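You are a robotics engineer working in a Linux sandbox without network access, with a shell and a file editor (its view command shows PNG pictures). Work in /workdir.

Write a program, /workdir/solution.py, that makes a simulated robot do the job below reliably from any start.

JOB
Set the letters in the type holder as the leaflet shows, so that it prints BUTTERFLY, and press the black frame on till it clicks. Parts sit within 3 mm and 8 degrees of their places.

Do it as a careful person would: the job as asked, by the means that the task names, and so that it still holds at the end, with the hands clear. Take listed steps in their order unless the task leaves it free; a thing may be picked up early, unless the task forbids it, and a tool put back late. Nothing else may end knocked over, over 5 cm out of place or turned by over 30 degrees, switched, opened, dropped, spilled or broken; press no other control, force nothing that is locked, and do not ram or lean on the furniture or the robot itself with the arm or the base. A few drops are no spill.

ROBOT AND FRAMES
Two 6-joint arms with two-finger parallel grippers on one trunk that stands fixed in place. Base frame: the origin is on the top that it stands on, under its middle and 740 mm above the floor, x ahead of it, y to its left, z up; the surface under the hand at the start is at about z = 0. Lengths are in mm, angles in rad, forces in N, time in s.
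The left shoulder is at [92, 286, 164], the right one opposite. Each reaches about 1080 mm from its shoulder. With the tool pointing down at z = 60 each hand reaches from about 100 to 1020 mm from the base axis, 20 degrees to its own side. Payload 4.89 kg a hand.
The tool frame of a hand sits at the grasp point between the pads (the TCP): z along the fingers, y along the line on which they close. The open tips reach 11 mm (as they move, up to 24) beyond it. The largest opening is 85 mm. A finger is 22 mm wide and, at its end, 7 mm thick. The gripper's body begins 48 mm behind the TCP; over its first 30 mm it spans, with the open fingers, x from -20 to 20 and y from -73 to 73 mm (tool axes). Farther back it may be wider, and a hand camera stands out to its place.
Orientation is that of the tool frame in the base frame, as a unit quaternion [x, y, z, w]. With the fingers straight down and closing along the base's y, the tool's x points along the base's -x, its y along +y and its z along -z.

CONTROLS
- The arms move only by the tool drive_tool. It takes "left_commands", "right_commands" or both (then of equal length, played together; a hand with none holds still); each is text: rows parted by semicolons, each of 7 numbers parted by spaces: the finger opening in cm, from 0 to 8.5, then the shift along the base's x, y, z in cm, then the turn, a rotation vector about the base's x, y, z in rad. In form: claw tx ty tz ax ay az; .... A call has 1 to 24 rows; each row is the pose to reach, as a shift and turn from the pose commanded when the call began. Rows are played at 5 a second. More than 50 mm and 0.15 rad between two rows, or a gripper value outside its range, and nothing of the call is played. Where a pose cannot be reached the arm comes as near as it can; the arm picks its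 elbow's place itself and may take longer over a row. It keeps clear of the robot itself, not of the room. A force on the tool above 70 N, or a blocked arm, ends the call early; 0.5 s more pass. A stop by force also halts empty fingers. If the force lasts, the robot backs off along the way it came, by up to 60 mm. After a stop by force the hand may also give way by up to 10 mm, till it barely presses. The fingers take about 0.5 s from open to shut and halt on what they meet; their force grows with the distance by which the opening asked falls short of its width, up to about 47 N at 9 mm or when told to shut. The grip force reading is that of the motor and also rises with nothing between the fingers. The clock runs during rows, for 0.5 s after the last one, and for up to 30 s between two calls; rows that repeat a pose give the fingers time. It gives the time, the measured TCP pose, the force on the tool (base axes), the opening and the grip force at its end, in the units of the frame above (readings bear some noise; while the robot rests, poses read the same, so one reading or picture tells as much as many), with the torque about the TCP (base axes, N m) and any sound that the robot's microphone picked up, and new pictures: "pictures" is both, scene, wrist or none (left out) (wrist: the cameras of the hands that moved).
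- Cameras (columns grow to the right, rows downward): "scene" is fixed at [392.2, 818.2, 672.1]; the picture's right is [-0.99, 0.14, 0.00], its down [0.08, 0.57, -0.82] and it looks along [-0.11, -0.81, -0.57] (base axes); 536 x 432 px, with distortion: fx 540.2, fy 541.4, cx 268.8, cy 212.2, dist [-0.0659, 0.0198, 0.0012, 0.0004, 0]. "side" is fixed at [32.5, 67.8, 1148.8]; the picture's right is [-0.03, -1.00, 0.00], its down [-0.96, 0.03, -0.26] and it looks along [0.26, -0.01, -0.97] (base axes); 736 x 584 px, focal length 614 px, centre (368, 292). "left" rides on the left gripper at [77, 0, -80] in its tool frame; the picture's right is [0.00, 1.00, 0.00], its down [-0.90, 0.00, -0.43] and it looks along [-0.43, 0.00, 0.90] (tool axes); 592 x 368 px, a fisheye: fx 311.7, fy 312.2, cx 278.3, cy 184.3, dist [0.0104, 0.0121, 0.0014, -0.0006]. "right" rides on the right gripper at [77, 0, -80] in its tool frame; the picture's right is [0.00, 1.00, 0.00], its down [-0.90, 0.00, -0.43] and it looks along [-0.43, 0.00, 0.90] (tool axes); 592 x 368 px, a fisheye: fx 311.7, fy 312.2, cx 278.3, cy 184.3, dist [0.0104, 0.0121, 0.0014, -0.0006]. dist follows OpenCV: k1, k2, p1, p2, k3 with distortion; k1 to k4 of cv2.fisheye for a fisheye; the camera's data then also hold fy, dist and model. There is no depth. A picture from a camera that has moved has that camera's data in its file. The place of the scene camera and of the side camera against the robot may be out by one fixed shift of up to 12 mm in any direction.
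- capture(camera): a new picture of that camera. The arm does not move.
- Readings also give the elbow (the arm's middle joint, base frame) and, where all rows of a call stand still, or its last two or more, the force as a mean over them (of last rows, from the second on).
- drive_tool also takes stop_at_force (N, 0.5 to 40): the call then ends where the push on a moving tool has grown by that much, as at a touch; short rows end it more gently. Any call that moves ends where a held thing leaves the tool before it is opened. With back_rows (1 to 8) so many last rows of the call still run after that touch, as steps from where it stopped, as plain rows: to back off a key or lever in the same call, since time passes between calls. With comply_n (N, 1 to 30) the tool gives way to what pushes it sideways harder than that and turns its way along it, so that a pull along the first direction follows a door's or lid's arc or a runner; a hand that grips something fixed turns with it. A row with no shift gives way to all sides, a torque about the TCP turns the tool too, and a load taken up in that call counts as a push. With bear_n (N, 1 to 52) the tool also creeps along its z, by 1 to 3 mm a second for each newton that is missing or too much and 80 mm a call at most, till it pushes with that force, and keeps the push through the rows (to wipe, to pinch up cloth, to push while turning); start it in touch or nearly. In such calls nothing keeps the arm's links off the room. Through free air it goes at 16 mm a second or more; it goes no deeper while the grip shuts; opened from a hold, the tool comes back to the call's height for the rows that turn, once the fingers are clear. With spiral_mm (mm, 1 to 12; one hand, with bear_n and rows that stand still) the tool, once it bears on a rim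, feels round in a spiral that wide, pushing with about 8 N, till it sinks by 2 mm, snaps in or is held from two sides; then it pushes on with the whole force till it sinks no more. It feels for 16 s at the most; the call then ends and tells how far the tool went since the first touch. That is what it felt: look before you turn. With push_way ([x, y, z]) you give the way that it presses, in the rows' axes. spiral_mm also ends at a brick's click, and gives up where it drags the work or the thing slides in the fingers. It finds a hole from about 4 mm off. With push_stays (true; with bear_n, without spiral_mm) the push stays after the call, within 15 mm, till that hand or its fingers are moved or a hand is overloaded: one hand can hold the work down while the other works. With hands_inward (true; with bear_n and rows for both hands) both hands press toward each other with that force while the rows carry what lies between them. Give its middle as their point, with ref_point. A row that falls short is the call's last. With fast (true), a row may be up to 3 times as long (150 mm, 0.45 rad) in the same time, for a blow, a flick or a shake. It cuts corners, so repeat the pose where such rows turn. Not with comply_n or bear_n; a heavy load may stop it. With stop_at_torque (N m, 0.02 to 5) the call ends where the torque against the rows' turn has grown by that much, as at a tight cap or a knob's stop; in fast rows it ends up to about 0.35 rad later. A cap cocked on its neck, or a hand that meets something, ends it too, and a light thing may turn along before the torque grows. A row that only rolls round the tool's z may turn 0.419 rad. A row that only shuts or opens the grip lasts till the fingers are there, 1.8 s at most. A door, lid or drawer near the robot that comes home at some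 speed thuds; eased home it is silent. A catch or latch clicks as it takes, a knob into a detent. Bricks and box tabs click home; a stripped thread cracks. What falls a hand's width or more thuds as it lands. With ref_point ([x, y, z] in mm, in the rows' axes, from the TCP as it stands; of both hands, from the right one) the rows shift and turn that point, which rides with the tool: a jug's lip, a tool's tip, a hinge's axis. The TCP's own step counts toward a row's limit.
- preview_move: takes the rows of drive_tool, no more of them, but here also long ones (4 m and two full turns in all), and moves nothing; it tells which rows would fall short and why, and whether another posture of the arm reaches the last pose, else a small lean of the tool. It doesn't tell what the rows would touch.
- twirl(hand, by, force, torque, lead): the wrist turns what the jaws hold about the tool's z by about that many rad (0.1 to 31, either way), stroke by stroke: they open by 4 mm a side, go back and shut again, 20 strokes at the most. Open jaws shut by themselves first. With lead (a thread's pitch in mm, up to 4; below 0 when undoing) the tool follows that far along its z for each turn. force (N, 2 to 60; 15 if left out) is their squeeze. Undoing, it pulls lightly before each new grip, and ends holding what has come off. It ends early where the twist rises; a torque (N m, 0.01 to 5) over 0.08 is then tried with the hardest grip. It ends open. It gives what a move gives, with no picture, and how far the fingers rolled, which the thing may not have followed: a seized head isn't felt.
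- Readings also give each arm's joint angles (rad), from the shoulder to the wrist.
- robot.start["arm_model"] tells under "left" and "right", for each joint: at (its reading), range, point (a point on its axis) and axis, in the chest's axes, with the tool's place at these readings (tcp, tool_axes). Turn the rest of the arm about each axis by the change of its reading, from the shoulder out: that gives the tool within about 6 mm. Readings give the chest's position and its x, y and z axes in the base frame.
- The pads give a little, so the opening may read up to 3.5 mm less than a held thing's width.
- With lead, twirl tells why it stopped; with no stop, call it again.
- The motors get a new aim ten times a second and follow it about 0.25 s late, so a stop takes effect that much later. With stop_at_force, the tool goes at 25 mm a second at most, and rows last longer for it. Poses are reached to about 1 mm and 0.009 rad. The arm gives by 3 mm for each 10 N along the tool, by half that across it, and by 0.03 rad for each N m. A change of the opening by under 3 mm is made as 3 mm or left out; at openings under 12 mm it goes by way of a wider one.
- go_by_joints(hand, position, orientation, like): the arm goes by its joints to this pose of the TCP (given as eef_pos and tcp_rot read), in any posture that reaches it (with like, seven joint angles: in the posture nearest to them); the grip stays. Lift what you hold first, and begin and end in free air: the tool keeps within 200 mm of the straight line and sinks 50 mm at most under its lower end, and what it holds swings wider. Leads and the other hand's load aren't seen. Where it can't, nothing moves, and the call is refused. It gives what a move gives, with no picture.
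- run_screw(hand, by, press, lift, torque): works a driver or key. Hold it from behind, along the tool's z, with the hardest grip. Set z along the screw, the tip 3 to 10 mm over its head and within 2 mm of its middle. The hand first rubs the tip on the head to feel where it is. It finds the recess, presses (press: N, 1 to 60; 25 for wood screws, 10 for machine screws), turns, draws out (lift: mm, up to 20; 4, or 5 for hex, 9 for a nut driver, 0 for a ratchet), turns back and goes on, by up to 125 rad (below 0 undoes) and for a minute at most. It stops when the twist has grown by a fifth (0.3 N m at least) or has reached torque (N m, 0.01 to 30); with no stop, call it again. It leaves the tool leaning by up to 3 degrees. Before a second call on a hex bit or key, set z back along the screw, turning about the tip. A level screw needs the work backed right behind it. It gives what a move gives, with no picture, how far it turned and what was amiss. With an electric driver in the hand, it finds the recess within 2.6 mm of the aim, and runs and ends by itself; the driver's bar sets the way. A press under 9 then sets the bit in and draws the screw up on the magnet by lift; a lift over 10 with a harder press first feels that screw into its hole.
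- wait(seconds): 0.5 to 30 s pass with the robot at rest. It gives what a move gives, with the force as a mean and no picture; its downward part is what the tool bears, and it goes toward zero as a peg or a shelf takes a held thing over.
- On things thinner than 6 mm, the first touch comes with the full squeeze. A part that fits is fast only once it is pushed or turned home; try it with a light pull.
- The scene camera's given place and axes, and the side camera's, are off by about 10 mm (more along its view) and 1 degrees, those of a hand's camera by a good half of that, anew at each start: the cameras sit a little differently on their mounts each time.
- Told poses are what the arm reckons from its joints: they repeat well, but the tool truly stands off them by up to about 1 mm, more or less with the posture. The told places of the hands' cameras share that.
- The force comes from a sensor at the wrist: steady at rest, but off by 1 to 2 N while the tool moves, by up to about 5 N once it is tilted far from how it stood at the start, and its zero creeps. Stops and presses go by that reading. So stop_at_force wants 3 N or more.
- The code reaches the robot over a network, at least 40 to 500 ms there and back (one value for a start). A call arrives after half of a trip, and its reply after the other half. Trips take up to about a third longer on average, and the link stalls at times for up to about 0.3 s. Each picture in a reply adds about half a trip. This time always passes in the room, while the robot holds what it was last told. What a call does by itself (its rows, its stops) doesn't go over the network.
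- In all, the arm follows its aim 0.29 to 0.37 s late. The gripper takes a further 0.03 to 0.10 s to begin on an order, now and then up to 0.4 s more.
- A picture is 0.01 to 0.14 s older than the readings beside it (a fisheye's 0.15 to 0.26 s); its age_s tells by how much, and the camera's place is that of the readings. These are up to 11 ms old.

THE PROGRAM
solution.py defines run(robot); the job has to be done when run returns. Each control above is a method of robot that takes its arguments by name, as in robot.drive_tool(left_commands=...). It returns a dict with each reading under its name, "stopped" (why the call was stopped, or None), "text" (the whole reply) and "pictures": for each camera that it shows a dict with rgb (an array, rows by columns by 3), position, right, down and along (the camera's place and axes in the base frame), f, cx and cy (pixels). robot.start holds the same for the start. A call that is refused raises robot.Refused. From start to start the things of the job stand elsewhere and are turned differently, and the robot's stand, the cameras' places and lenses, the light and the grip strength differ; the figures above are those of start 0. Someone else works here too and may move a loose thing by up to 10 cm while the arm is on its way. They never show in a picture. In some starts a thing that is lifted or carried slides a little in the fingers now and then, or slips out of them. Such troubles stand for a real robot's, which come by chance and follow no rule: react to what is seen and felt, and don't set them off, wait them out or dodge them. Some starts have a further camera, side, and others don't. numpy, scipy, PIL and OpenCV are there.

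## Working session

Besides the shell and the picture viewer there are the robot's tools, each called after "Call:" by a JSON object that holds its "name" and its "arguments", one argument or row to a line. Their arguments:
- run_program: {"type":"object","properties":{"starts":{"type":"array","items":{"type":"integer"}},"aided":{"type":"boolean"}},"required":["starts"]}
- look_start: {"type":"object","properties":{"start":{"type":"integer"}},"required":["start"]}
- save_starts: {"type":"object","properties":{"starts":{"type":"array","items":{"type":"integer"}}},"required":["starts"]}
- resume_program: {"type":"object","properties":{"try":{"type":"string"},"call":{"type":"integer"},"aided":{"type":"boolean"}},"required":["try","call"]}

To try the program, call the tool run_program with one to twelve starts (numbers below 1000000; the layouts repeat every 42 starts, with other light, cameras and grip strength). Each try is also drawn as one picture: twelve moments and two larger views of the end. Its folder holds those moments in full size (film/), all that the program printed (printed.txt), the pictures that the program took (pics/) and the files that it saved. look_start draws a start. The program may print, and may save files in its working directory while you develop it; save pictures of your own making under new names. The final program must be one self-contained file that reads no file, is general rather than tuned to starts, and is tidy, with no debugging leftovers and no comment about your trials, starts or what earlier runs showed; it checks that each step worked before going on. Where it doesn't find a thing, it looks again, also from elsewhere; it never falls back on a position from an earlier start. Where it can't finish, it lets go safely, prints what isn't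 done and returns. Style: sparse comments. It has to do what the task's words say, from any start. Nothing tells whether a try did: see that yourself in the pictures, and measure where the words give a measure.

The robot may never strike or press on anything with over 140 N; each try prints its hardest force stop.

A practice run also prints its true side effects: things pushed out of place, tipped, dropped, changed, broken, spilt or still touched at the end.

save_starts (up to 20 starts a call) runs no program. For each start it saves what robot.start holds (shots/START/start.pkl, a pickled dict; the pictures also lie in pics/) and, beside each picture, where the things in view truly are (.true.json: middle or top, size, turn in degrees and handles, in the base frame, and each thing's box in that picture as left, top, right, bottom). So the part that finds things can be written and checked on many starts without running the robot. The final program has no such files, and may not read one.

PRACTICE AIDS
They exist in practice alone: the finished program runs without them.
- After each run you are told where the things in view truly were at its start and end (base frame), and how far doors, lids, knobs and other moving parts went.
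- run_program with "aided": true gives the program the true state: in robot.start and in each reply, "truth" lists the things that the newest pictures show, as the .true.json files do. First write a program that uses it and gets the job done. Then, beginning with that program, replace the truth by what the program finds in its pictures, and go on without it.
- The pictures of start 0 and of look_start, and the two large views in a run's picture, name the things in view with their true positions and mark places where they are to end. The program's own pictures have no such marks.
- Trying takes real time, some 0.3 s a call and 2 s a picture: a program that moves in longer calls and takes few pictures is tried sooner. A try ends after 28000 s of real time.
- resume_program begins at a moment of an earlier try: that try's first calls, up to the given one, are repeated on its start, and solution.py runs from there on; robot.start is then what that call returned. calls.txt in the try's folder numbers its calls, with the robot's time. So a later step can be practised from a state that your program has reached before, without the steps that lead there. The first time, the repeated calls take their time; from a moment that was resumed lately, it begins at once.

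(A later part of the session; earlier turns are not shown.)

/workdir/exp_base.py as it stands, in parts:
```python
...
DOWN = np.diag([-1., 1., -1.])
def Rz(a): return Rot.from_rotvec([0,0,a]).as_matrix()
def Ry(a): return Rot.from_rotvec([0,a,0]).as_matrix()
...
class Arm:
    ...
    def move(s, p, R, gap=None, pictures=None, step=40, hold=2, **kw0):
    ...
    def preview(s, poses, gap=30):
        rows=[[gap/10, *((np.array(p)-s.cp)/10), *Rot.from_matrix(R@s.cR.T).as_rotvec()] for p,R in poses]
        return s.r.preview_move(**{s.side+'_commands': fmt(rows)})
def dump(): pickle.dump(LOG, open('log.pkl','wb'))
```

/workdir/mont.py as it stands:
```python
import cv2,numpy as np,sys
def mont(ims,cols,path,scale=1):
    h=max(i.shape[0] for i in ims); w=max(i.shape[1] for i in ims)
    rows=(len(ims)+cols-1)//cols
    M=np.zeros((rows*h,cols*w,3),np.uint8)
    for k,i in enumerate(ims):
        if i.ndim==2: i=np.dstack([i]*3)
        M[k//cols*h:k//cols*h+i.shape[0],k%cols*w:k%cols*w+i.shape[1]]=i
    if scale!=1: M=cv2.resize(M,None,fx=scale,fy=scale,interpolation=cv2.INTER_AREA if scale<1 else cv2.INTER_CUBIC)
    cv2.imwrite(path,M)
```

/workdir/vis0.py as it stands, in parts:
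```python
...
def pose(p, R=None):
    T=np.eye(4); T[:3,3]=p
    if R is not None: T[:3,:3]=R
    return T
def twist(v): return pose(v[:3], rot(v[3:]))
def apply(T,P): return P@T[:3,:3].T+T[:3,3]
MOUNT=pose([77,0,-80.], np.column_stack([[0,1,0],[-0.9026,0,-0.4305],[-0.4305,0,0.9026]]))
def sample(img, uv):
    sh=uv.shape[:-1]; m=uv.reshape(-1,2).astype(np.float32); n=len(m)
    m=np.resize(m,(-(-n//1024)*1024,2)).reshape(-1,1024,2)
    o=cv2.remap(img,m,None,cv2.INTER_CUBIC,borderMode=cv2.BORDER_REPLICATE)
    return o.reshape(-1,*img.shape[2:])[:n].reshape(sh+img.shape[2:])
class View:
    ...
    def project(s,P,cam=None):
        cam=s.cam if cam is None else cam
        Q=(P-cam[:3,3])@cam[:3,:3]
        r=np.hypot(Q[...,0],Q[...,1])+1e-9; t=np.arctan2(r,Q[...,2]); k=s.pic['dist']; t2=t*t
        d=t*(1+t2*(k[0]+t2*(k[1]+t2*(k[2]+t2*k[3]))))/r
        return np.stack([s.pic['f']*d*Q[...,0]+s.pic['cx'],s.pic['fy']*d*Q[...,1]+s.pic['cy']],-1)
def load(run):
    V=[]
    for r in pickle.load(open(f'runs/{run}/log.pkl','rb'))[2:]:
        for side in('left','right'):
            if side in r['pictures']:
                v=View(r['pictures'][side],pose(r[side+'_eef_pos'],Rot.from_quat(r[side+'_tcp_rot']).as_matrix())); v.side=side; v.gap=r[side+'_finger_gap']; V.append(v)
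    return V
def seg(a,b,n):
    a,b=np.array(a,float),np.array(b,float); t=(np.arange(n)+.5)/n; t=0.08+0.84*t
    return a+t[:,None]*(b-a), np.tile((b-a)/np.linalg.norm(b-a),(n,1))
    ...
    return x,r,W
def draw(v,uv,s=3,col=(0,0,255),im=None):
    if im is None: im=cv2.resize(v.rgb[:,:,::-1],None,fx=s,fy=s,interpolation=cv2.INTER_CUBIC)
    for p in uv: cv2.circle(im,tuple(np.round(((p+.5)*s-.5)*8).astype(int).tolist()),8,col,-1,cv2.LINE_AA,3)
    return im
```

View /workdir/v/right.png

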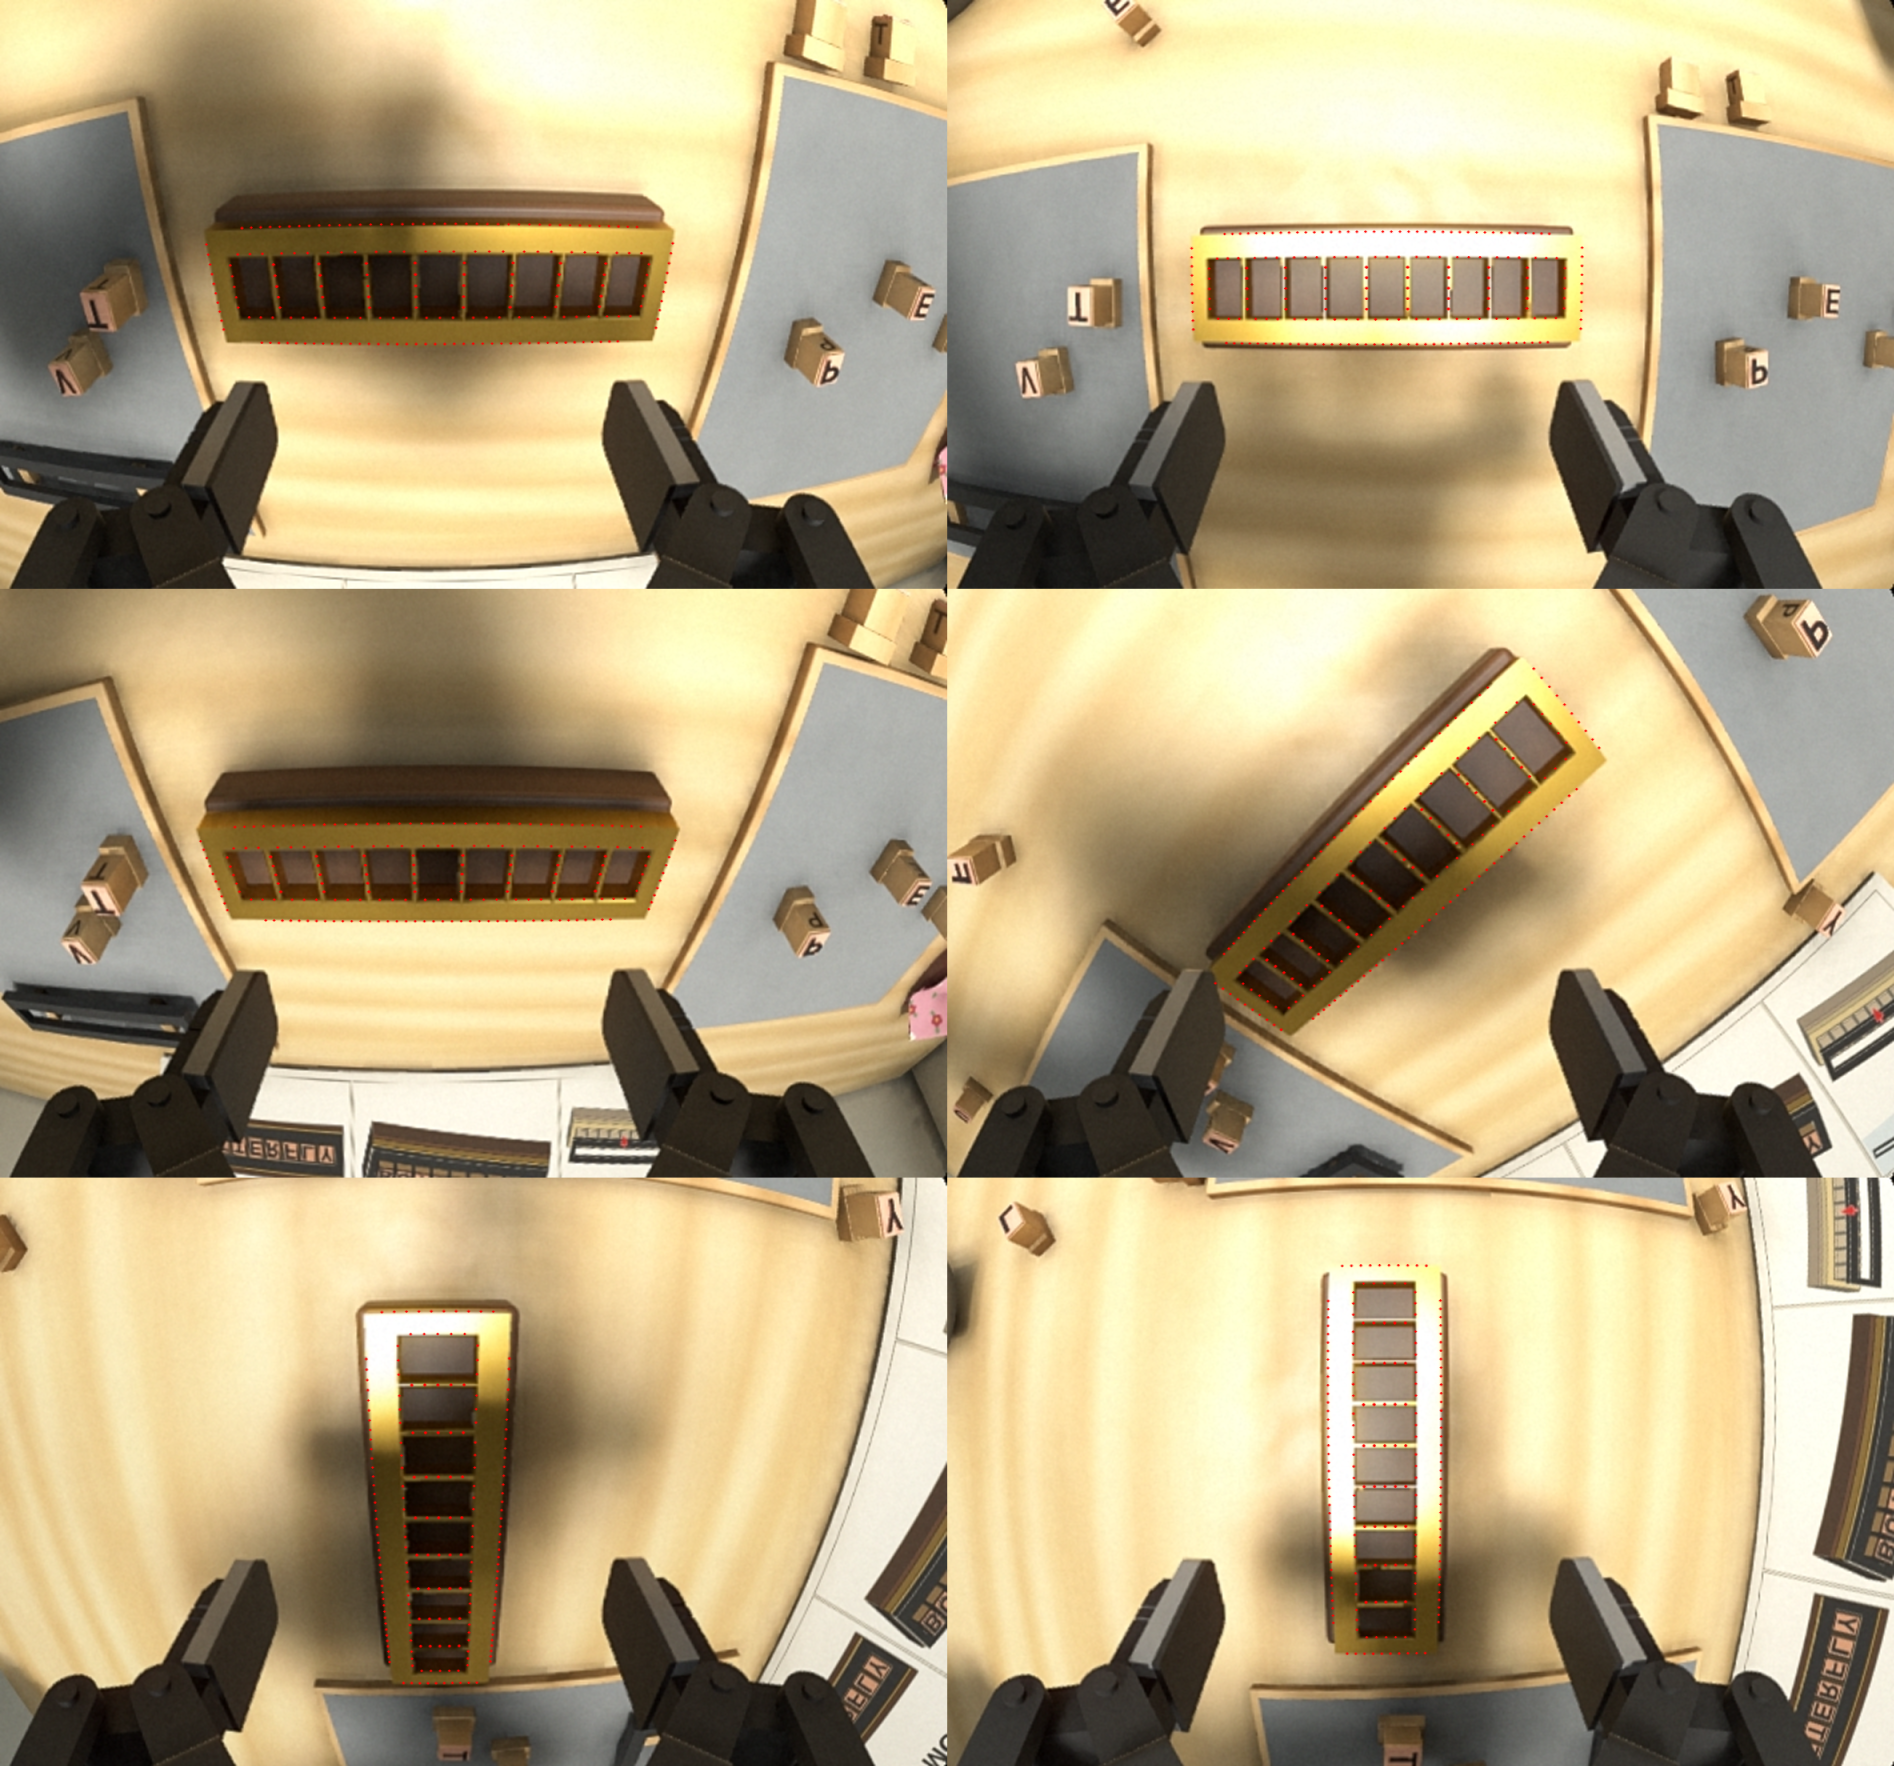

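```bash
cd /workdir; python3 - <<'E'
import re
s=open('vis0.py').read()
s=s[:s.index('def seg(')]+'''
def seg(a,b,n,col=(0,0,0),trim=0.08):
    a,b=np.array(a,float),np.array(b,float); t=(np.arange(n)+.5)/n; t=trim+(1-2*trim)*t
    return a+t[:,None]*(b-a), np.tile((b-a)/np.linalg.norm(b-a),(n,1)), np.tile(col,(n,1))
def rect(cx,cy,hx,hy,z,nx,ny,col=(0,0,0)):
    c=[[cx-hx,cy-hy,z],[cx+hx,cy-hy,z],[cx+hx,cy+hy,z],[cx-hx,cy+hy,z]]
    return [seg(c[i],c[(i+1)%4],(nx,ny)[i%2],col) for i in range(4)]
def cat(L): return tuple(np.concatenate(x) for x in zip(*L))
def find_edges(v,uv,n,col,reach):
    off=np.arange(-reach-1,reach+1.01,0.25)
    prof=sample(v.tone,uv[:,None]+off[None,:,None]*n[:,None])
    dd=prof[:,4:]-prof[:,:-4]
    g=np.where(col.any(1)[:,None],np.einsum('nkc,nc->nk',dd,col),np.linalg.norm(dd,axis=2)); off=off[2:-2]
    i=np.argmax(g*np.exp(-0.5*(off/reach)**2),1); k=np.arange(len(i))
    for _ in range(3):
        i=np.clip(i,1,len(off)-2); i=i+(g[k,i+1]>g[k,i])-(g[k,i-1]>g[k,i]).astype(int)
    ok=(i>0)&(i<len(off)-1); i=np.clip(i,1,len(off)-2)
    a,b,c=g[k,i-1],g[k,i],g[k,i+1]
    d=off[i]+0.25*np.clip(0.5*(a-c)/(a-2*b+c-1e-9),-1,1)
    h,w=v.rgb.shape[:2]
    ok&=(uv[:,0]>3)&(uv[:,0]<w-4)&(uv[:,1]>3)&(uv[:,1]<h-4)
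    return d,b*ok
def fit(x,model,reaches,prior,eps=None,x0=None):
    x=np.array(x,float); x0=x.copy() if x0 is None else x0
    for reach in reaches:
        M=model(x); N=[];D=[];W=[]
        for v,uv,ut,col in M:
            t=ut-uv; t/=np.linalg.norm(t,axis=1,keepdims=True); n=t[:,::-1]*[-1,1]
            d,g=find_edges(v,uv,n,col,reach); N.append(n);D.append(d);W.append(np.clip((g-0.15)/0.6,0,1))
        N,D,W=map(np.concatenate,(N,D,W)); U=np.concatenate([m[1] for m in M])
        J=[]
        for i in range(len(x)):
            e=np.zeros(len(x)); e[i]=1e-4
            J.append(((np.concatenate([m[1] for m in model(x+e)])-U)*N).sum(1)/1e-4)
        J=np.array(J).T; dx=np.zeros(len(x))
        for it in range(6):
            r=D-J@dx; w=W/(1+(r/max(0.7,reach/2/(1+it*0.3)))**2)**2
            dx=np.linalg.solve(J.T@(w[:,None]*J)+np.diag(prior**-2.),J.T@(w*D)+(x0-x)/prior**2)
        x+=dx
    return x,r,W
'''+s[s.index('def draw'):]
open('vis0.py','w').write(s)
E
cat > m1.py <<'E'
from vis0 import *
from mont import mont
V=load('007_start0')
G=(0.5,0.85,0); WOOD=(0.7,0,-0.7)
def scene(x):
    a,b,pitch,c,e,z,bx,by=x[:8]
    L=rect(0,0,b,a,32,10,30)
    for i in range(9): L+=rect(0,(i-4)*pitch,e,c,z,5,3,G)
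    out=[]
    for LL,p in ((L,np.r_[x[8:11],0,0,x[11]]),(rect(0,0,bx,by,8,40,40,WOOD),np.r_[x[12:14],x[10],0,0,x[14]]),(rect(0,0,bx,by,8,40,40,WOOD),np.r_[x[15:17],x[10],0,0,x[17]])):
        P,T,C=cat(LL); H=twist(p); out.append((apply(H,P),apply(H,P+0.1*T),C))
    return cat(out)
res={}
for side,m0 in (('right',[-0.059,0.228,-4.713,-0.012,0.014,0.003]),('left',[3.494,2.038,-9.895,-0.01,-0.002,0.008])):
  for src in ('cam','tool'):
    W=[v for v in V if v.side==side][:13]
    def model(x):
        P,T,C=scene(x[6:]); out=[]
        for v in W:
            cam=(v.told if src=='cam' else v.tool@MOUNT)@twist(x[:6])
            out.append((v,v.project(P,cam),v.project(T,cam),C))
        return out
    x=np.r_[m0,84,23,17,7.5,12.5,31.5,126,116,317,-97,0,0,357,158,0,378,-333,0.035]
    pr=np.r_[10,10,10,.02,.02,.02,2,2,1,1,1,1,5,5,5,5,5,.1,5,5,.1,5,5,.1]
    x,r,w=fit(x,model,[6,6,5,4,3,2,2,1.5,1.5],pr)
    print(side,src,x,np.median(abs(r[w>.5])),(w*(abs(r)<0.4)).mean())
    if src=='cam':
        M=model(x); mont([draw(m[0],m[1],2) for m in M[:4]],2,f'v/{side}.png',0.8)
    for v in W:
        P,T,C=scene(x[6:])
        def m2(y):
            cam=(v.told if src=='cam' else v.tool@MOUNT)@twist(x[:6]); cam=pose(y[:3])@cam@twist(np.r_[0,0,0,y[3:]])
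            return [(v,v.project(P,cam),v.project(T,cam),C)]
        y,r,w=fit(np.zeros(6),m2,[3,2,1.5],np.r_[2,2,2,1e-3,1e-3,1e-3])
        print('    ',y[:3],y[3:]*1000,np.median(abs(r[w>.5])).round(2))
E
time python3 m1.py
```

```text
right cam [   0.031    0.423   -4.702   -0.011    0.014    0.001   83.866   23.171   17.194    7.55    12.734   31.103  124.572  114.586  317.066  -97.573    0.384    0.001  356.848  157.14    -0.     378.134
 -332.797    0.036] 0.2652507364518637 0.3752591198178213
     [-0.454 -0.024  0.101] [-0.106 -0.424  0.139] 0.26
     [-0.044  0.06  -0.437] [ 0.033 -0.284  0.03 ] 0.23
     [ 0.069 -0.128  0.04 ] [-0.314  0.009  0.297] 0.17
     [ 0.07  -0.01  -0.142] [ 0.32   0.284 -0.155] 0.25
     [-0.023  0.025 -0.08 ] [0.116 0.005 0.059] 0.24
     [-0.184 -0.166 -0.462] [-0.063  0.091 -0.102] 0.24
     [-0.097  0.269  0.374] [-0.069  0.376 -0.361] 0.3
     [0.118 0.067 0.101] [-0.024  0.187 -0.374] 0.24
     [-0.081  0.076  0.111] [ 0.094 -0.435  0.187] 0.22
     [ 0.082 -0.061  0.136] [0.23  0.007 0.195] 0.25
     [-0.025  0.285  0.223] [ 0.435 -0.177 -0.042] 0.24
     [-0.142  0.209 -0.037] [-0.128 -0.293  0.104] 0.17
     [ 0.146 -0.135 -0.123] [-0.152  0.115 -0.166] 0.32
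right tool [   0.04     0.673   -4.639   -0.011    0.014    0.003   83.835   23.145   17.172    7.546   12.692   31.195  124.492  114.526  316.825  -97.177    0.269    0.     356.634  157.436   -0.001  377.6
 -332.263    0.035] 0.2860841810092785 0.3537700274947968
     [-0.234 -0.059  0.022] [-0.006 -0.795  0.196] 0.24
     [-0.142 -0.003 -0.555] [-0.14  -0.21   0.448] 0.26
     [ 0.037 -0.057  0.233] [-0.575  0.202  0.514] 0.19
     [ 0.021  0.003 -0.064] [ 0.207  0.215 -0.163] 0.24
     [ 0.007 -0.096  0.003] [0.219 0.094 0.044] 0.28
     [-0.301 -0.021 -0.431] [-0.259  0.021 -0.035] 0.26
     [0.001 0.231 0.029] [ 0.264  0.325 -0.342] 0.3
     [ 0.204 -0.084 -0.231] [-0.14  -0.096 -0.533] 0.23
     [-0.121  0.006  0.373] [ 0.352 -0.798  0.239] 0.23
     [0.031 0.015 0.023] [ 0.359 -0.018  0.086] 0.26
     [-0.157  0.174 -0.03 ] [ 0.123  0.019 -0.231] 0.23
     [-0.184  0.155  0.252] [-0.124  0.045 -0.38 ] 0.17
     [ 0.128  0.031 -0.188] [-0.095  0.069 -0.1  ] 0.33
left cam [   3.929    2.577   -8.042   -0.008   -0.004    0.007   84.09    23.287   17.249    7.467   12.512   31.127  124.562  114.496  315.675  -96.527   -0.811    0.002  354.797  158.824    0.001  377.524
 -332.099    0.039] 0.35756817976501964 0.2749144131005889
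     [-0.059 -0.037  0.287] [0.009 0.026 0.281] 0.24
     [-0.133  0.346 -1.037] [-0.025 -0.421  0.274] 0.3
     [-0.036 -0.289 -0.017] [-0.315  0.24   0.636] 0.32
     [-0.008 -0.088  0.037] [ 0.142 -0.149 -0.098] 0.29
     [-0.032 -0.088 -0.01 ] [ 0.142 -0.119  0.215] 0.31
     [ 0.05  -0.178  0.137] [ 0.064  0.127 -0.328] 0.26
     [-0.155  0.446 -0.368] [0.144 0.02  0.042] 0.37
     [ 0.187  0.363 -0.129] [-0.144 -0.46  -0.259] 0.24
     [-0.07   0.171  0.092] [ 0.049 -0.02  -0.237] 0.28
     [0.149 0.002 0.32 ] [ 0.179  0.067 -0.33 ] 0.27
     [-0.391 -0.271 -0.077] [ 0.092 -0.277  0.194] 0.32
     [0.131 0.486 0.192] [-0.024 -0.961 -0.172] 0.22
     [-0.154 -0.18  -0.578] [ 0.066  0.118 -0.195] 0.46
left tool [   4.58     2.646   -8.02    -0.008   -0.007    0.015   84.051   23.308   17.224    7.44    12.544   31.157  124.355  114.398  315.828  -96.856   -0.766   -0.007  357.027  158.034   -0.009  375.711
 -332.714    0.031] 0.35874780125830763 0.27587150637661617
     [-0.213  0.156  0.348] [ 0.175 -0.083 -0.083] 0.26
     [-0.147  0.168 -0.837] [-0.244 -0.19   1.003] 0.36
     [-0.039 -0.212  0.408] [ 0.104 -0.22   0.187] 0.37
     [-0.089 -0.16   0.085] [ 0.019 -0.231 -0.198] 0.31
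     [ 0.019 -0.078 -0.125] [ 0.167 -0.097  0.198] 0.32
     [ 0.013 -0.053  0.228] [ 0.019  0.15  -0.318] 0.27
     [-0.183  0.292 -0.062] [ 0.243  0.067 -0.084] 0.42
     [ 0.338  0.257 -0.106] [-0.134 -0.426 -0.069] 0.25
     [-0.075  0.117  0.119] [-0.049  0.133 -0.52 ] 0.32
     [0.068 0.105 0.014] [ 0.375  0.074 -0.295] 0.27
     [-0.098 -0.168 -0.21 ] [ 0.039 -0.215  0.304] 0.29
     [0.368 0.421 0.008] [-0.061 -1.014  0.023] 0.23
     [-0.175 -0.24  -0.426] [ 0.102  0.098 -0.214] 0.39
real	0m4.500s
user	0m7.409s
sys	0m0.198s
```

```bash
cd /workdir; cat > kin0.py <<'E'
import numpy as np
from scipy.spatial.transform import Rotation as Rot
UP=np.array([0,0,1.])
def dot(a,b): return (a*b).sum(-1)
class Kin:
    def __init__(s,side):
        s.s=1 if side=='right' else -1
        s.base=np.array([60,-420.*s.s,164])
    def axes(s,j0):
        t=s.s*j0; z=np.zeros_like(t)
        e=np.stack([np.cos(t),np.sin(t),z],-1); a=np.stack([-np.sin(t),np.cos(t),z],-1)
        return e,a,s.s*a
    def chain(s,q):
        e,a,n=s.axes(q[...,0]); q=q[...,None]
        lean=lambda t: np.sin(t)*e+np.cos(t)*UP
        u1,u2,u3=lean(q[...,1,:]),lean(q[...,1,:]+q[...,2,:]),lean(q[...,1,:]+q[...,2,:]-q[...,3,:]+np.pi/2)
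        z=np.cos(q[...,4,:])*n+np.sin(q[...,4,:])*np.cross(a,u3)
        x=-u3*np.cos(q[...,5,:])-s.s*np.cross(z,u3)*np.sin(q[...,5,:])
        elbow=s.base+425*u1; w1=elbow+392*u2; w2=w1+134*n; w3=w2+100*u3
        T=np.zeros(z.shape[:-1]+(4,4)); T[...,3,3]=1
        T[...,:3,0],T[...,:3,1],T[...,:3,2],T[...,:3,3]=x,np.cross(z,x),z,w3+242.2*z
        return T,(n,u1,u2,u3,elbow,w1,w2,w3)
    def fk(s,q): return s.chain(q)[0]
    def ik(s,T):
        z=T[...,:3,2]; W=T[...,:3,3]-242.2*z-s.base
        with np.errstate(invalid='ignore',divide='ignore'):
            j0=s.s*np.arctan2(W[...,1],W[...,0])-np.arcsin(134/np.hypot(W[...,0],W[...,1]))
            e,a,n=s.axes(j0)
            j5=np.arccos(dot(z,n)); u3=np.cross(z,a)/np.sin(j5)[...,None]
            P=W-100*u3; r,h=dot(P,e),P[...,2]
            j3=np.arccos((r*r+h*h-425**2-392**2)/(2*425*392))
            j1=np.arctan2(r,h)-np.arctan2(392*np.sin(j3),425+392*np.cos(j3))
            j4=j1+j3+np.pi/2-(np.arctan2(dot(u3,e),u3[...,2])+np.pi/2)%(2*np.pi)+np.pi/2
            x=T[...,:3,0]; j6=np.arctan2(-s.s*dot(x,np.cross(z,u3)),-dot(x,u3))
        return np.stack([j0,j1,j3,j4,j5,j6],-1)
    def caps(s,q):
        T,(n,u1,u2,u3,el,w1,w2,w3)=s.chain(q); B=s.base+0*n
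        tp=lambda v: T[...,:3,3]+T[...,:3,:3]@np.array(v,float)
        return dict(foot=(B-150*UP,B-140*UP,75), shoulder=(B-100*UP,B+20*UP,60), house=(B+38*n,B+158*n,60), upper=(B+138*n,B+138*n+400*u1,50),
          elbow=(el+27*n,el+147*n,55), fore=(el+7*n+10*u2,el+7*n+390*u2,38), w1=(w1-13*n,w1+127*n,40), w2=(w2-20*u3,w2+100*u3,40),
          w3=(w3-20*T[...,:3,2],tp([0,0,-100]),40), palm=(tp([0,-45,-45]),tp([0,45,-45]),22), cam=(tp([77,0,-85]),tp([80,0,-95]),18), fing=(tp([0,0,-40]),tp([0,0,10]),18))
def segdist(a,b,c,d):
    u,v,w=b-a,d-c,a-c
    A,B,C,D,E=dot(u,u),dot(u,v),dot(v,v),dot(u,w),dot(v,w)
    s=np.clip((B*E-C*D)/(A*C-B*B+1e-6),0,1); t=np.clip((B*s+E)/C,0,1); s=np.clip((B*t-D)/A,0,1)
    return np.linalg.norm(w+s[...,None]*u-t[...,None]*v,axis=-1)
E
python3 - <<'E'
from kin0 import *
from vis0 import *
L=pickle.load(open('runs/007_start0/log.pkl','rb'))
for r in L[::6]:
    for side in('left','right'):
        K=Kin(side); q=np.delete(r[side+'_joint angles'],2); T=pose(r[side+'_eef_pos'],Rot.from_quat(r[side+'_tcp_rot']).as_matrix())
        print(side,K.fk(q)[:3,3]-T[:3,3],abs(K.fk(q)-T)[:3,:3].max().round(4),K.ik(T)-q)
import glob
P=np.array([[pickle.load(open(f,'rb'))[s+'_eef_pos'] for s in('left','right')] for f in glob.glob('shots/*/start.pkl')])
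print(P.min(0),P.max(0))
E
cat exp_base.py kin0.py > solution.py; cat >> solution.py <<'E'
import re
def run(robot):
    L, R = Arm(robot,'left'), Arm(robot,'right')
    L.move([400,480,300],DOWN); R.move([420,-250,200], DOWN, gap=30)
    K=Kin('right'); rng=np.random.default_rng(0); out=[]; t0=time.time()
    while len(out)<900:
        mode=rng.random()
        if mode<0.7:
            b=rng.uniform(-0.5,2.0); rho=rng.uniform(105,260); p=np.array([60+rho*np.cos(b),-420+rho*np.sin(b),rng.uniform(15,90)])
        elif mode<0.9:
            p=np.array([rng.uniform(20,160),rng.uniform(-160,160),rng.uniform(15,200)])
        else:
            p=np.array([rng.uniform(0,260),rng.uniform(200,400),rng.uniform(15,100)])
        Rr=Rz(rng.uniform(-3.14,3.14))@Ry(rng.uniform(-0.6,1.0))@DOWN
        d=p[:2]-([60,-420] if mode<0.7 else [0,0] if mode<0.9 else [60,420]); d=np.r_[d/np.linalg.norm(d),0]
        T=np.tile(np.eye(4),(21,1,1)); T[:,:3,:3]=Rr; T[:,:3,3]=p+np.linspace(200,0,21)[:,None]*d
        q=K.ik(T)
        if np.isnan(q[0]).any() or abs(q[0,5])>2.6 or q[0,2]>2.7 or not 0.4<q[0,4]<2.7: continue
        q0=np.delete(R.rep['right_joint angles'],2)
        mid=K.fk(q0+(q[0]-q0)*np.array([[1/3],[2/3]]))
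        poses=[(t[:3,3],t[:3,:3]) for t in [*mid,*T]]
        try: r=R.preview(poses,gap=30)
        except robot.Refused as e: print('refused',e); continue
        out.append((T,r['text']))
    print(time.time()-t0)
    pickle.dump(out,open('prev.pkl','wb')); dump()
E
```

```text
left [-0.046  0.536 -0.053] 0.0014 [ 0.001  0.001 -0.002 -0.002  0.     0.001]
right [-0.458  0.032 -0.819] 0.0019 [-0.    -0.    -0.001  0.    -0.    -0.   ]
left [-0.046  0.536 -0.053] 0.0014 [ 0.001  0.001 -0.002 -0.002  0.     0.001]
right [-0.39   0.151 -0.253] 0.001 [-0.001  0.    -0.001 -0.002 -0.001 -0.001]
left [ 0.054  0.536 -0.053] 0.0014 [ 0.001  0.001 -0.001 -0.002  0.     0.001]
right [-0.106  0.12  -0.324] 0.0013 [-0.001 -0.001  0.001  0.001 -0.001 -0.   ]
left [0.054 0.436 0.047] 0.0014 [ 0.001  0.001 -0.001 -0.002  0.     0.001]
right [-0.394 -0.395 -0.677] 0.0015 [ 0.    -0.001 -0.001 -0.     0.     0.002]
left [0.054 0.436 0.047] 0.0014 [ 0.001  0.001 -0.001 -0.002  0.     0.001]
right [ 0.015 -0.136 -0.478] 0.0007 [ 0.    -0.001 -0.001 -0.002  0.     0.001]
left [ 0.052 -0.468  0.944] 0.0007 [-0.001  0.001  0.002  0.002 -0.001 -0.001]
right [-0.308 -0.277 -0.386] 0.0016 [-0.     0.    -0.001 -0.    -0.002 -0.   ]
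left [-0.398 -0.038 -0.709] 0.0021 [-0.001 -0.001 -0.    -0.001 -0.002 -0.003]
right [-0.408 -0.037 -0.386] 0.0016 [-0.001  0.    -0.001 -0.    -0.002  0.   ]
left [-0.426  0.499 -0.761] 0.0019 [-0.    -0.001 -0.001  0.001 -0.    -0.001]
right [-0.408 -0.037 -0.386] 0.0016 [-0.001  0.    -0.001 -0.    -0.002  0.   ]
left [-0.297  0.344 -1.052] 0.0019 [-0.    -0.001 -0.001  0.    -0.    -0.   ]
right [-0.408 -0.037 -0.386] 0.0016 [-0.001  0.    -0.001 -0.    -0.002  0.   ]
[[ 138.1  125.9  249.7]
 [ 383.1 -532.5  245.4]] [[637.  789.6 352.8]
 [653.6  63.6 354.6]]
```

Call:
{"name": "run_program", "arguments": {
  "starts": [0]
}}

```text
start 0: the program ran to its end; ended at 254 s after 902 calls; force stops 0; side effects: none; picture: runs/008_start0/film.png
truly, at the start (base frame, mm): letter b stamp middle [331.0, 268.0, 23.0], turned -110.0 degrees; letter u stamp middle [222.0, -466.0, 15.0], turned -95.0 degrees; letter t stamp middle [207.0, 110.0, 7.0], turned -178.0 degrees; letter t stamp middle [325.0, -237.0, 23.0], turned -92.0 degrees; letter e stamp middle [323.0, 144.0, 23.0], turned -92.0 degrees; letter r stamp middle [209.0, 61.0, 7.0], turned 6.0 degrees; letter f stamp middle [174.0, -232.0, 15.0], turned -49.0 degrees; letter l stamp middle [119.0, 35.0, 15.0], turned -146.0 degrees; letter y stamp middle [498.0, 44.0, 15.0], turned -158.0 degrees; clamp frame middle [458.0, -330.0, 21.0], turned -88.0 degrees; stamp leaflet middle [629.0, -109.0, 133.0], turned -90.0 degrees; letter v stamp middle [361.0, -273.0, 23.0], turned -83.0 degrees; floral fabric middle [387.0, 430.0, 24.0], its own corners [[320.0, 520.0, 5.0], [261.0, 424.0, 0.0], [400.0, 341.0, 26.0], [510.0, 343.0, 1.0]], 23% lying open; type holder middle [317.0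, -97.0, 16.0], turned -90.0 degrees; type board middle [378.0, -333.0, 9.0], turned -88.0 degrees; letter a stamp middle [357.0, 228.0, 23.0], turned -90.0 degrees
truly, at the end (base frame, mm): letter b stamp middle [331.0, 268.0, 23.0], turned -110.0 degrees; letter u stamp middle [222.0, -466.0, 15.0], turned -95.0 degrees; letter t stamp middle [207.0, 110.0, 7.0], turned -178.0 degrees; letter t stamp middle [325.0, -237.0, 23.0], turned -92.0 degrees; letter e stamp middle [323.0, 144.0, 23.0], turned -92.0 degrees; letter r stamp middle [209.0, 61.0, 7.0], turned 6.0 degrees; letter f stamp middle [174.0, -232.0, 15.0], turned -49.0 degrees; letter l stamp middle [119.0, 35.0, 15.0], turned -146.0 degrees; letter y stamp middle [498.0, 44.0, 15.0], turned -158.0 degrees; clamp frame middle [458.0, -330.0, 21.0], turned -88.0 degrees; letter v stamp middle [361.0, -273.0, 23.0], turned -83.0 degrees; type board middle [378.0, -333.0, 9.0], turned -88.0 degrees; type holder middle [317.0, -97.0, 16.0], turned -90.0 degrees; stamp leaflet middle [629.0, -109.0, 133.0], turned -90.0 degrees; floral fabric middle [387.0, 430.0, 24.0], its own corners [[320.0, 520.0, 5.0], [261.0, 424.0, 0.0], [400.0, 341.0, 26.0], [510.0, 343.0, 1.0]], 23% lying open; letter a stamp middle [357.0, 228.0, 23.0], turned -90.0 degrees
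left t 2.3 [400 480 300] err [-0.3 -0.1 -0.2] [-0.002  0.    -0.002] None gap 85.1 0.1 F [0.2, -0.1, -0.5] [-0.574, -0.421, 0.0, 2.016, 1.593, 1.569, -0.576]
right t 4.6 [ 420 -250  200] err [-0.1  0.2 -0.3] [0.    0.002 0.   ] None gap 29.4 0.1 F [-1.1, 0.6, 0.1] [0.098, -0.218, 0.0, 2.147, 1.927, 1.571, 0.099]
334.4428961277008
```

```bash
cd /workdir; cat > p1.py <<'E'
from kin0 import *
import pickle,re,collections
np.set_printoptions(suppress=True, precision=2, linewidth=200)
O=pickle.load(open('runs/008_start0/prev.pkl','rb'))
K=Kin('right'); KL=Kin('left'); ql=np.array([-0.574, -0.421, 2.016, 1.593, 1.569, -0.576])
why=collections.Counter(); B=[]; OK=[]
for T,t in O:
    m=re.search(r'\(row (\d+): ([^;]*); short by ([\d.]+) mm and ([\d.]+)',t)
    if not m:
        why[t[:60]]+=1; OK.append(T[-1]); continue
    row=int(m[1])-3; why[m[2]]+=1
    if row<=0: continue
    B.append((m[2],T[row-1],T[row],float(m[3]),float(m[4])))
print(why)
print([ (b[3],b[4]) for b in B[:30]])
def pairs(T):
    q=K.ik(T); C=K.caps(q); CL=KL.caps(ql); d={}
    for a in ('foot','shoulder','house','upper'):
        for b in ('fore','w1','w2','w3','palm','cam','fing'):
            if b=='fore' and a=='upper': continue
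            d[a+'-'+b]=segdist(*C[a][:2],*C[b][:2])-C[a][2]-C[b][2]
    for b in ('w3','palm','cam','fing'): d['fore-'+b]=segdist(*C['fore'][:2],*C[b][:2])-C['fore'][2]-C[b][2]
    for b in C:
        for a in CL: d['L'+a+'-'+b]=segdist(*CL[a][:2],*C[b][:2])-CL[a][2]-C[b][2]
        for a,c in dict(pfoot=([0,0,0],[0,0,40],50),pole=([-30,0,60],[-300,0,900],25),plate=([40,0,80],[-90,0,80],25)).items(): d[a+'-'+b]=segdist(np.array(c[0],float),np.array(c[1],float),*C[b][:2])-c[2]-C[b][2]
    k=min(d,key=d.get); return q,k,d[k],d
if __name__=='__main__':
    S=collections.defaultdict(list)
    for w,T0,T1,sh,_ in B:
        T=T1.copy(); T[:3,3]+=(T0-T1)[:3,3]/10*min(sh,10)
        q,k,d,_=pairs(T)
        if 'joint' in w: S[w].append(q[2])
        else: S[w+' '+k].append(d)
    for k in sorted(S): print(k,len(S[k]),np.percentile(S[k],[0,10,50,90,100]))
    S=collections.defaultdict(list)
    for T in OK:
        q,k,d,_=pairs(T); S[k].append(d)
    for k in sorted(S): print('ok',k,len(S[k]),np.percentile(S[k],[0,10,50]))
E
python3 p1.py
```

```text
Counter({"the arm would meet the robot's body": 499, 'every row is in reach': 264, 'the arm would meet the other arm': 117, 'joint 6 at its end (1 is at the shoulder)': 20})
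[(9.0, 0.0), (11.0, 0.0), (10.0, 0.0), (6.0, 0.0), (6.0, 0.0), (4.0, 0.0), (8.0, 0.0), (6.0, 0.0), (9.0, 0.0), (5.0, 0.0), (4.0, 0.0), (6.0, 0.0), (11.0, 0.0), (11.0, 0.0), (8.0, 0.0), (6.0, 0.0), (10.0, 0.0), (4.0, 0.0), (4.0, 0.0), (5.0, 0.0), (9.0, 0.0), (12.0, 0.0), (6.0, 0.0), (4.0, 0.0), (9.0, 0.0), (10.0, 0.0), (9.0, 0.0), (6.0, 0.0), (4.0, 0.0), (11.0, 0.0)]
the arm would meet the other arm Lhouse-cam 16 [-0.43  2.71 10.23 24.56 39.36]
the arm would meet the other arm Lhouse-palm 19 [ 1.41  4.45 20.31 28.57 31.24]
the arm would meet the other arm Lhouse-w3 14 [ 3.23  9.39 17.66 26.73 29.85]
the arm would meet the other arm Lupper-w3 9 [ 0.61  1.25 19.91 23.   23.24]
the arm would meet the robot's body Lhouse-palm 1 [38.58 38.58 38.58 38.58 38.58]
the arm would meet the robot's body Lupper-w3 3 [42.98 44.62 51.19 52.65 53.02]
the arm would meet the robot's body foot-fing 1 [40.73 40.73 40.73 40.73 40.73]
the arm would meet the robot's body foot-palm 1 [30.28 30.28 30.28 30.28 30.28]
the arm would meet the robot's body house-cam 72 [ 2.62  9.65 19.01 30.53 36.43]
the arm would meet the robot's body house-palm 51 [20.01 22.77 31.72 37.6  40.07]
the arm would meet the robot's body house-w2 10 [30.86 31.03 32.56 33.39 33.54]
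the arm would meet the robot's body house-w3 4 [33.37 33.97 36.56 44.31 47.12]
the arm would meet the robot's body pfoot-fing 2 [4.62 4.66 4.83 4.99 5.03]
the arm would meet the robot's body plate-cam 2 [-22.71 -19.02  -4.25  10.51  14.2 ]
the arm would meet the robot's body plate-fing 5 [-14.2  -12.21  -7.52   6.62   7.51]
the arm would meet the robot's body plate-palm 10 [-35.57 -27.19 -14.03  -3.82  -0.44]
the arm would meet the robot's body pole-elbow 1 [28.34 28.34 28.34 28.34 28.34]
the arm would meet the robot's body pole-w2 1 [37.48 37.48 37.48 37.48 37.48]
the arm would meet the robot's body pole-w3 1 [-6.56 -6.56 -6.56 -6.56 -6.56]
the arm would meet the robot's body shoulder-palm 1 [22.21 22.21 22.21 22.21 22.21]
the arm would meet the robot's body shoulder-w1 10 [36.26 36.51 37.41 38.35 38.53]
the arm would meet the robot's body upper-w2 183 [23.24 27.56 32.4  35.38 38.25]
ok Lhouse-cam 1 [10.16 10.16 10.16]
ok Lhouse-palm 2 [58.7  59.42 62.27]
ok Lhouse-w3 1 [47.79 47.79 47.79]
ok Lupper-cam 1 [40.95 40.95 40.95]
ok Lupper-w3 4 [16.99 19.94 30.39]
ok foot-fing 2 [55.93 56.16 57.08]
ok fore-cam 20 [20.53 24.97 58.15]
ok fore-w3 59 [72.47 77.47 83.91]
ok house-cam 41 [ 9.89 17.14 44.05]
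ok house-palm 10 [18.6  22.4  44.71]
ok plate-cam 6 [15.54 17.63 42.34]
ok plate-fing 31 [-1.26  4.47 52.36]
ok plate-palm 21 [-12.17   6.06  37.19]
ok plate-w3 1 [78.35 78.35 78.35]
ok pole-cam 2 [35.81 39.51 54.34]
ok pole-palm 1 [61.12 61.12 61.12]
ok pole-w3 1 [48.65 48.65 48.65]
ok shoulder-w1 3 [42.69 43.66 47.53]
ok upper-w2 57 [29.27 36.44 54.19]
```

```bash
cd /workdir; cat > p2.py <<'E'
from p1 import *
from scipy.optimize import least_squares
Tb=[];
for w,T0,T1,sh,_ in B:
    if 'joint' in w: continue
    T=T1.copy(); T[:3,3]+=(T0-T1)[:3,3]/10*(sh-1.5); Tb.append(T)
Tb=np.array(Tb); To=np.array(OK)
P0=dict(foot_r=75,sh_r=60,sh_top=20,h0=38,h1=158,h_r=60,up_r=50,w1_r=40,w2a=-20,w2b=100,w2_r=40,w3b=-100,w3_r=40,py=45,pz=-45,p_r=22,cx=78,cz=-90,c_r=10,f_r=18,fz=10,m=32,pf=30,plx=30,plz=70,pl_r=5,fore_r=38)
keys=list(P0)
def caps(K,q,p):
    T,(n,u1,u2,u3,el,w1,w2,w3)=K.chain(q); B=K.base+0*n
    tp=lambda v: T[...,:3,3]+T[...,:3,:3]@np.array(v,float)
    return dict(foot=(B-150*UP,B-140*UP,p['foot_r']), shoulder=(B-100*UP,B+p['sh_top']*UP,p['sh_r']), house=(B+p['h0']*n,B+p['h1']*n,p['h_r']), upper=(B+138*n,B+138*n+400*u1,p['up_r']),
          fore=(el+7*n+10*u2,el+7*n+390*u2,p['fore_r']), w1=(w1-13*n,w1+127*n,p['w1_r']), w2=(w2+p['w2a']*u3,w2+p['w2b']*u3,p['w2_r']),
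          w3=(w3-20*T[...,:3,2],tp([0,0,p['w3b']]),p['w3_r']), palm=(tp([0,-p['py'],p['pz']]),tp([0,p['py'],p['pz']]),p['p_r']), cam=(tp([30,0,p['cz']]),tp([p['cx'],0,p['cz']]),p['c_r']), fing=(tp([0,0,-40]),tp([0,0,p['fz']]),p['f_r']))
def dist(q,p):
    C=caps(K,q,p); CL=caps(KL,ql,p); d={}
    for b in ('w1','w2','w3','palm','cam','fing'):
        for a in ('foot','shoulder','house','upper'):
            d[a+'-'+b]=segdist(*C[a][:2],*C[b][:2])-C[a][2]-C[b][2]
            d['L'+a+'-'+b]=segdist(*CL[a][:2],*C[b][:2])-CL[a][2]-C[b][2]
        for a,c in dict(pfoot=([0,0,0],[0,0,30],p['pf']),pole=([-30,0,60],[-300,0,900],20),plate=([p['plx'],0,p['plz']],[-90,0,p['plz']],p['pl_r'])).items(): d[a+'-'+b]=segdist(np.array(c[0],float),np.array(c[1],float),*C[b][:2])-c[2]-C[b][2]
    D=np.array(list(d.values()))-p['m']; return D.min(0),np.array(list(d))[D.argmin(0)]
qb,qo=K.ik(Tb),K.ik(To); x0=np.array(list(P0.values()),float)
def res(x):
    p=dict(zip(keys,x)); return np.r_[dist(qb,p)[0],np.minimum(dist(qo,p)[0],0),(x-x0)/5]
r=least_squares(res,x0,loss='soft_l1',f_scale=3); p=dict(zip(keys,r.x.round(0).tolist())); print(p)
d,k=dist(qb,p)
for kk in sorted(set(k)): print(kk,(k==kk).sum(),np.percentile(d[k==kk],[0,10,50,90,100]))
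d,k=dist(qo,p); print([(str(a),round(float(b))) for a,b in zip(k,d) if b<0])
E
python3 p2.py | tail -n +3
```

```text
{'foot_r': 69.0, 'sh_r': 60.0, 'sh_top': 13.0, 'h0': 38.0, 'h1': 137.0, 'h_r': 50.0, 'up_r': 11.0, 'w1_r': 40.0, 'w2a': -7.0, 'w2b': 95.0, 'w2_r': 49.0, 'w3b': -80.0, 'w3_r': 41.0, 'py': 41.0, 'pz': -72.0, 'p_r': 20.0, 'cx': 78.0, 'cz': -101.0, 'c_r': 11.0, 'f_r': 19.0, 'fz': 7.0, 'm': 43.0, 'pf': 16.0, 'plx': 10.0, 'plz': 86.0, 'pl_r': -13.0, 'fore_r': 38.0}
Lhouse-cam 12 [-3.69 -2.16  0.74  6.91 14.25]
Lhouse-fing 2 [-1.37 -0.84  1.29  3.42  3.96]
Lhouse-palm 20 [-5.77 -4.73 -0.78  1.96 14.35]
Lhouse-w2 3 [-6.94 -5.23  1.59  4.46  5.18]
Lhouse-w3 16 [-11.25  -5.82   0.08   7.23  13.77]
Lupper-w2 2 [-4.01 -2.78  2.14  7.07  8.3 ]
Lupper-w3 3 [-4.81 -4.13 -1.4   1.19  1.84]
foot-fing 1 [5.25 5.25 5.25 5.25 5.25]
house-cam 52 [-20.05  -6.08  -0.71   1.99   3.28]
house-palm 60 [-7.78 -2.03  1.23  2.84  3.97]
house-w2 22 [-3.74 -2.97 -0.24  2.05  2.53]
house-w3 5 [-0.42 -0.25  2.58  6.55  9.1 ]
pfoot-fing 6 [-5.86 -4.51 -0.58  6.09  6.95]
plate-cam 1 [0.55 0.55 0.55 0.55 0.55]
plate-fing 1 [-0.29 -0.29 -0.29 -0.29 -0.29]
plate-palm 5 [-0.01  0.13  0.71  1.82  1.85]
pole-palm 4 [-1.23 -0.64  2.18  7.15  8.66]
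pole-w2 8 [-47.2  -18.25  -0.65   7.28   7.47]
shoulder-fing 1 [1. 1. 1. 1. 1.]
shoulder-w1 193 [-3.35 -1.72 -0.35  1.06  4.03]
[('house-fing', -3), ('house-fing', -1), ('pfoot-fing', -2), ('house-palm', -11), ('foot-fing', -1), ('house-cam', 0), ('Lhouse-w3', -7), ('house-cam', -9), ('plate-palm', 0), ('shoulder-w1', 0), ('shoulder-w1', -1), ('house-palm', -5)]
```

```bash
cd /workdir; cat exp_base.py > solution.py; cat >> solution.py <<'E'
def run(robot):
    L, R = Arm(robot,'left'), Arm(robot,'right')
    G=Rz(-np.pi/2)@DOWN
    R.move([420,-100,200], DOWN)
    for g in (60,42,18):
        R.move([420,-100,35], G, gap=g)
        R.move([420,-100,5], G, step=2, hold=0, stop_at_force=4)
        R.move(R.p+[0,0,0], G)
    R.move([420,-100,100], G, gap=34)
    S=Rz(np.radians(-92))@DOWN
    R.move([325,-237+3,110], S, pictures='wrist')
    R.move([325,-237+3,8+37], S, step=5, pictures='wrist', stop_at_force=8)
    R.move([325,-237+3,8+37], S, gap=12, pictures='wrist')
    R.move([325,-237+3,110], S, pictures='wrist')
    y=-97-2*17.2+3
    R.move([317,y,110], G)
    for dx,dy in ((0,0),(1,0),(2,0),(-1,0),(-2,0),(0,1),(0,2),(0,-1),(0,-2),(0,0)):
        print('--- off',dx,dy)
        R.move([317+dx,y+dy,32+37+4], G, pictures='wrist')
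        R.move([317+dx,y+dy,32+37-14], G, step=1.5, hold=0, stop_at_force=6, pictures='wrist')
    R.move(R.p, G, gap=26, pictures='wrist')
    R.move(R.p+[0,0,50], G, pictures='wrist')
    dump()
E

```

```text
(no output)
```

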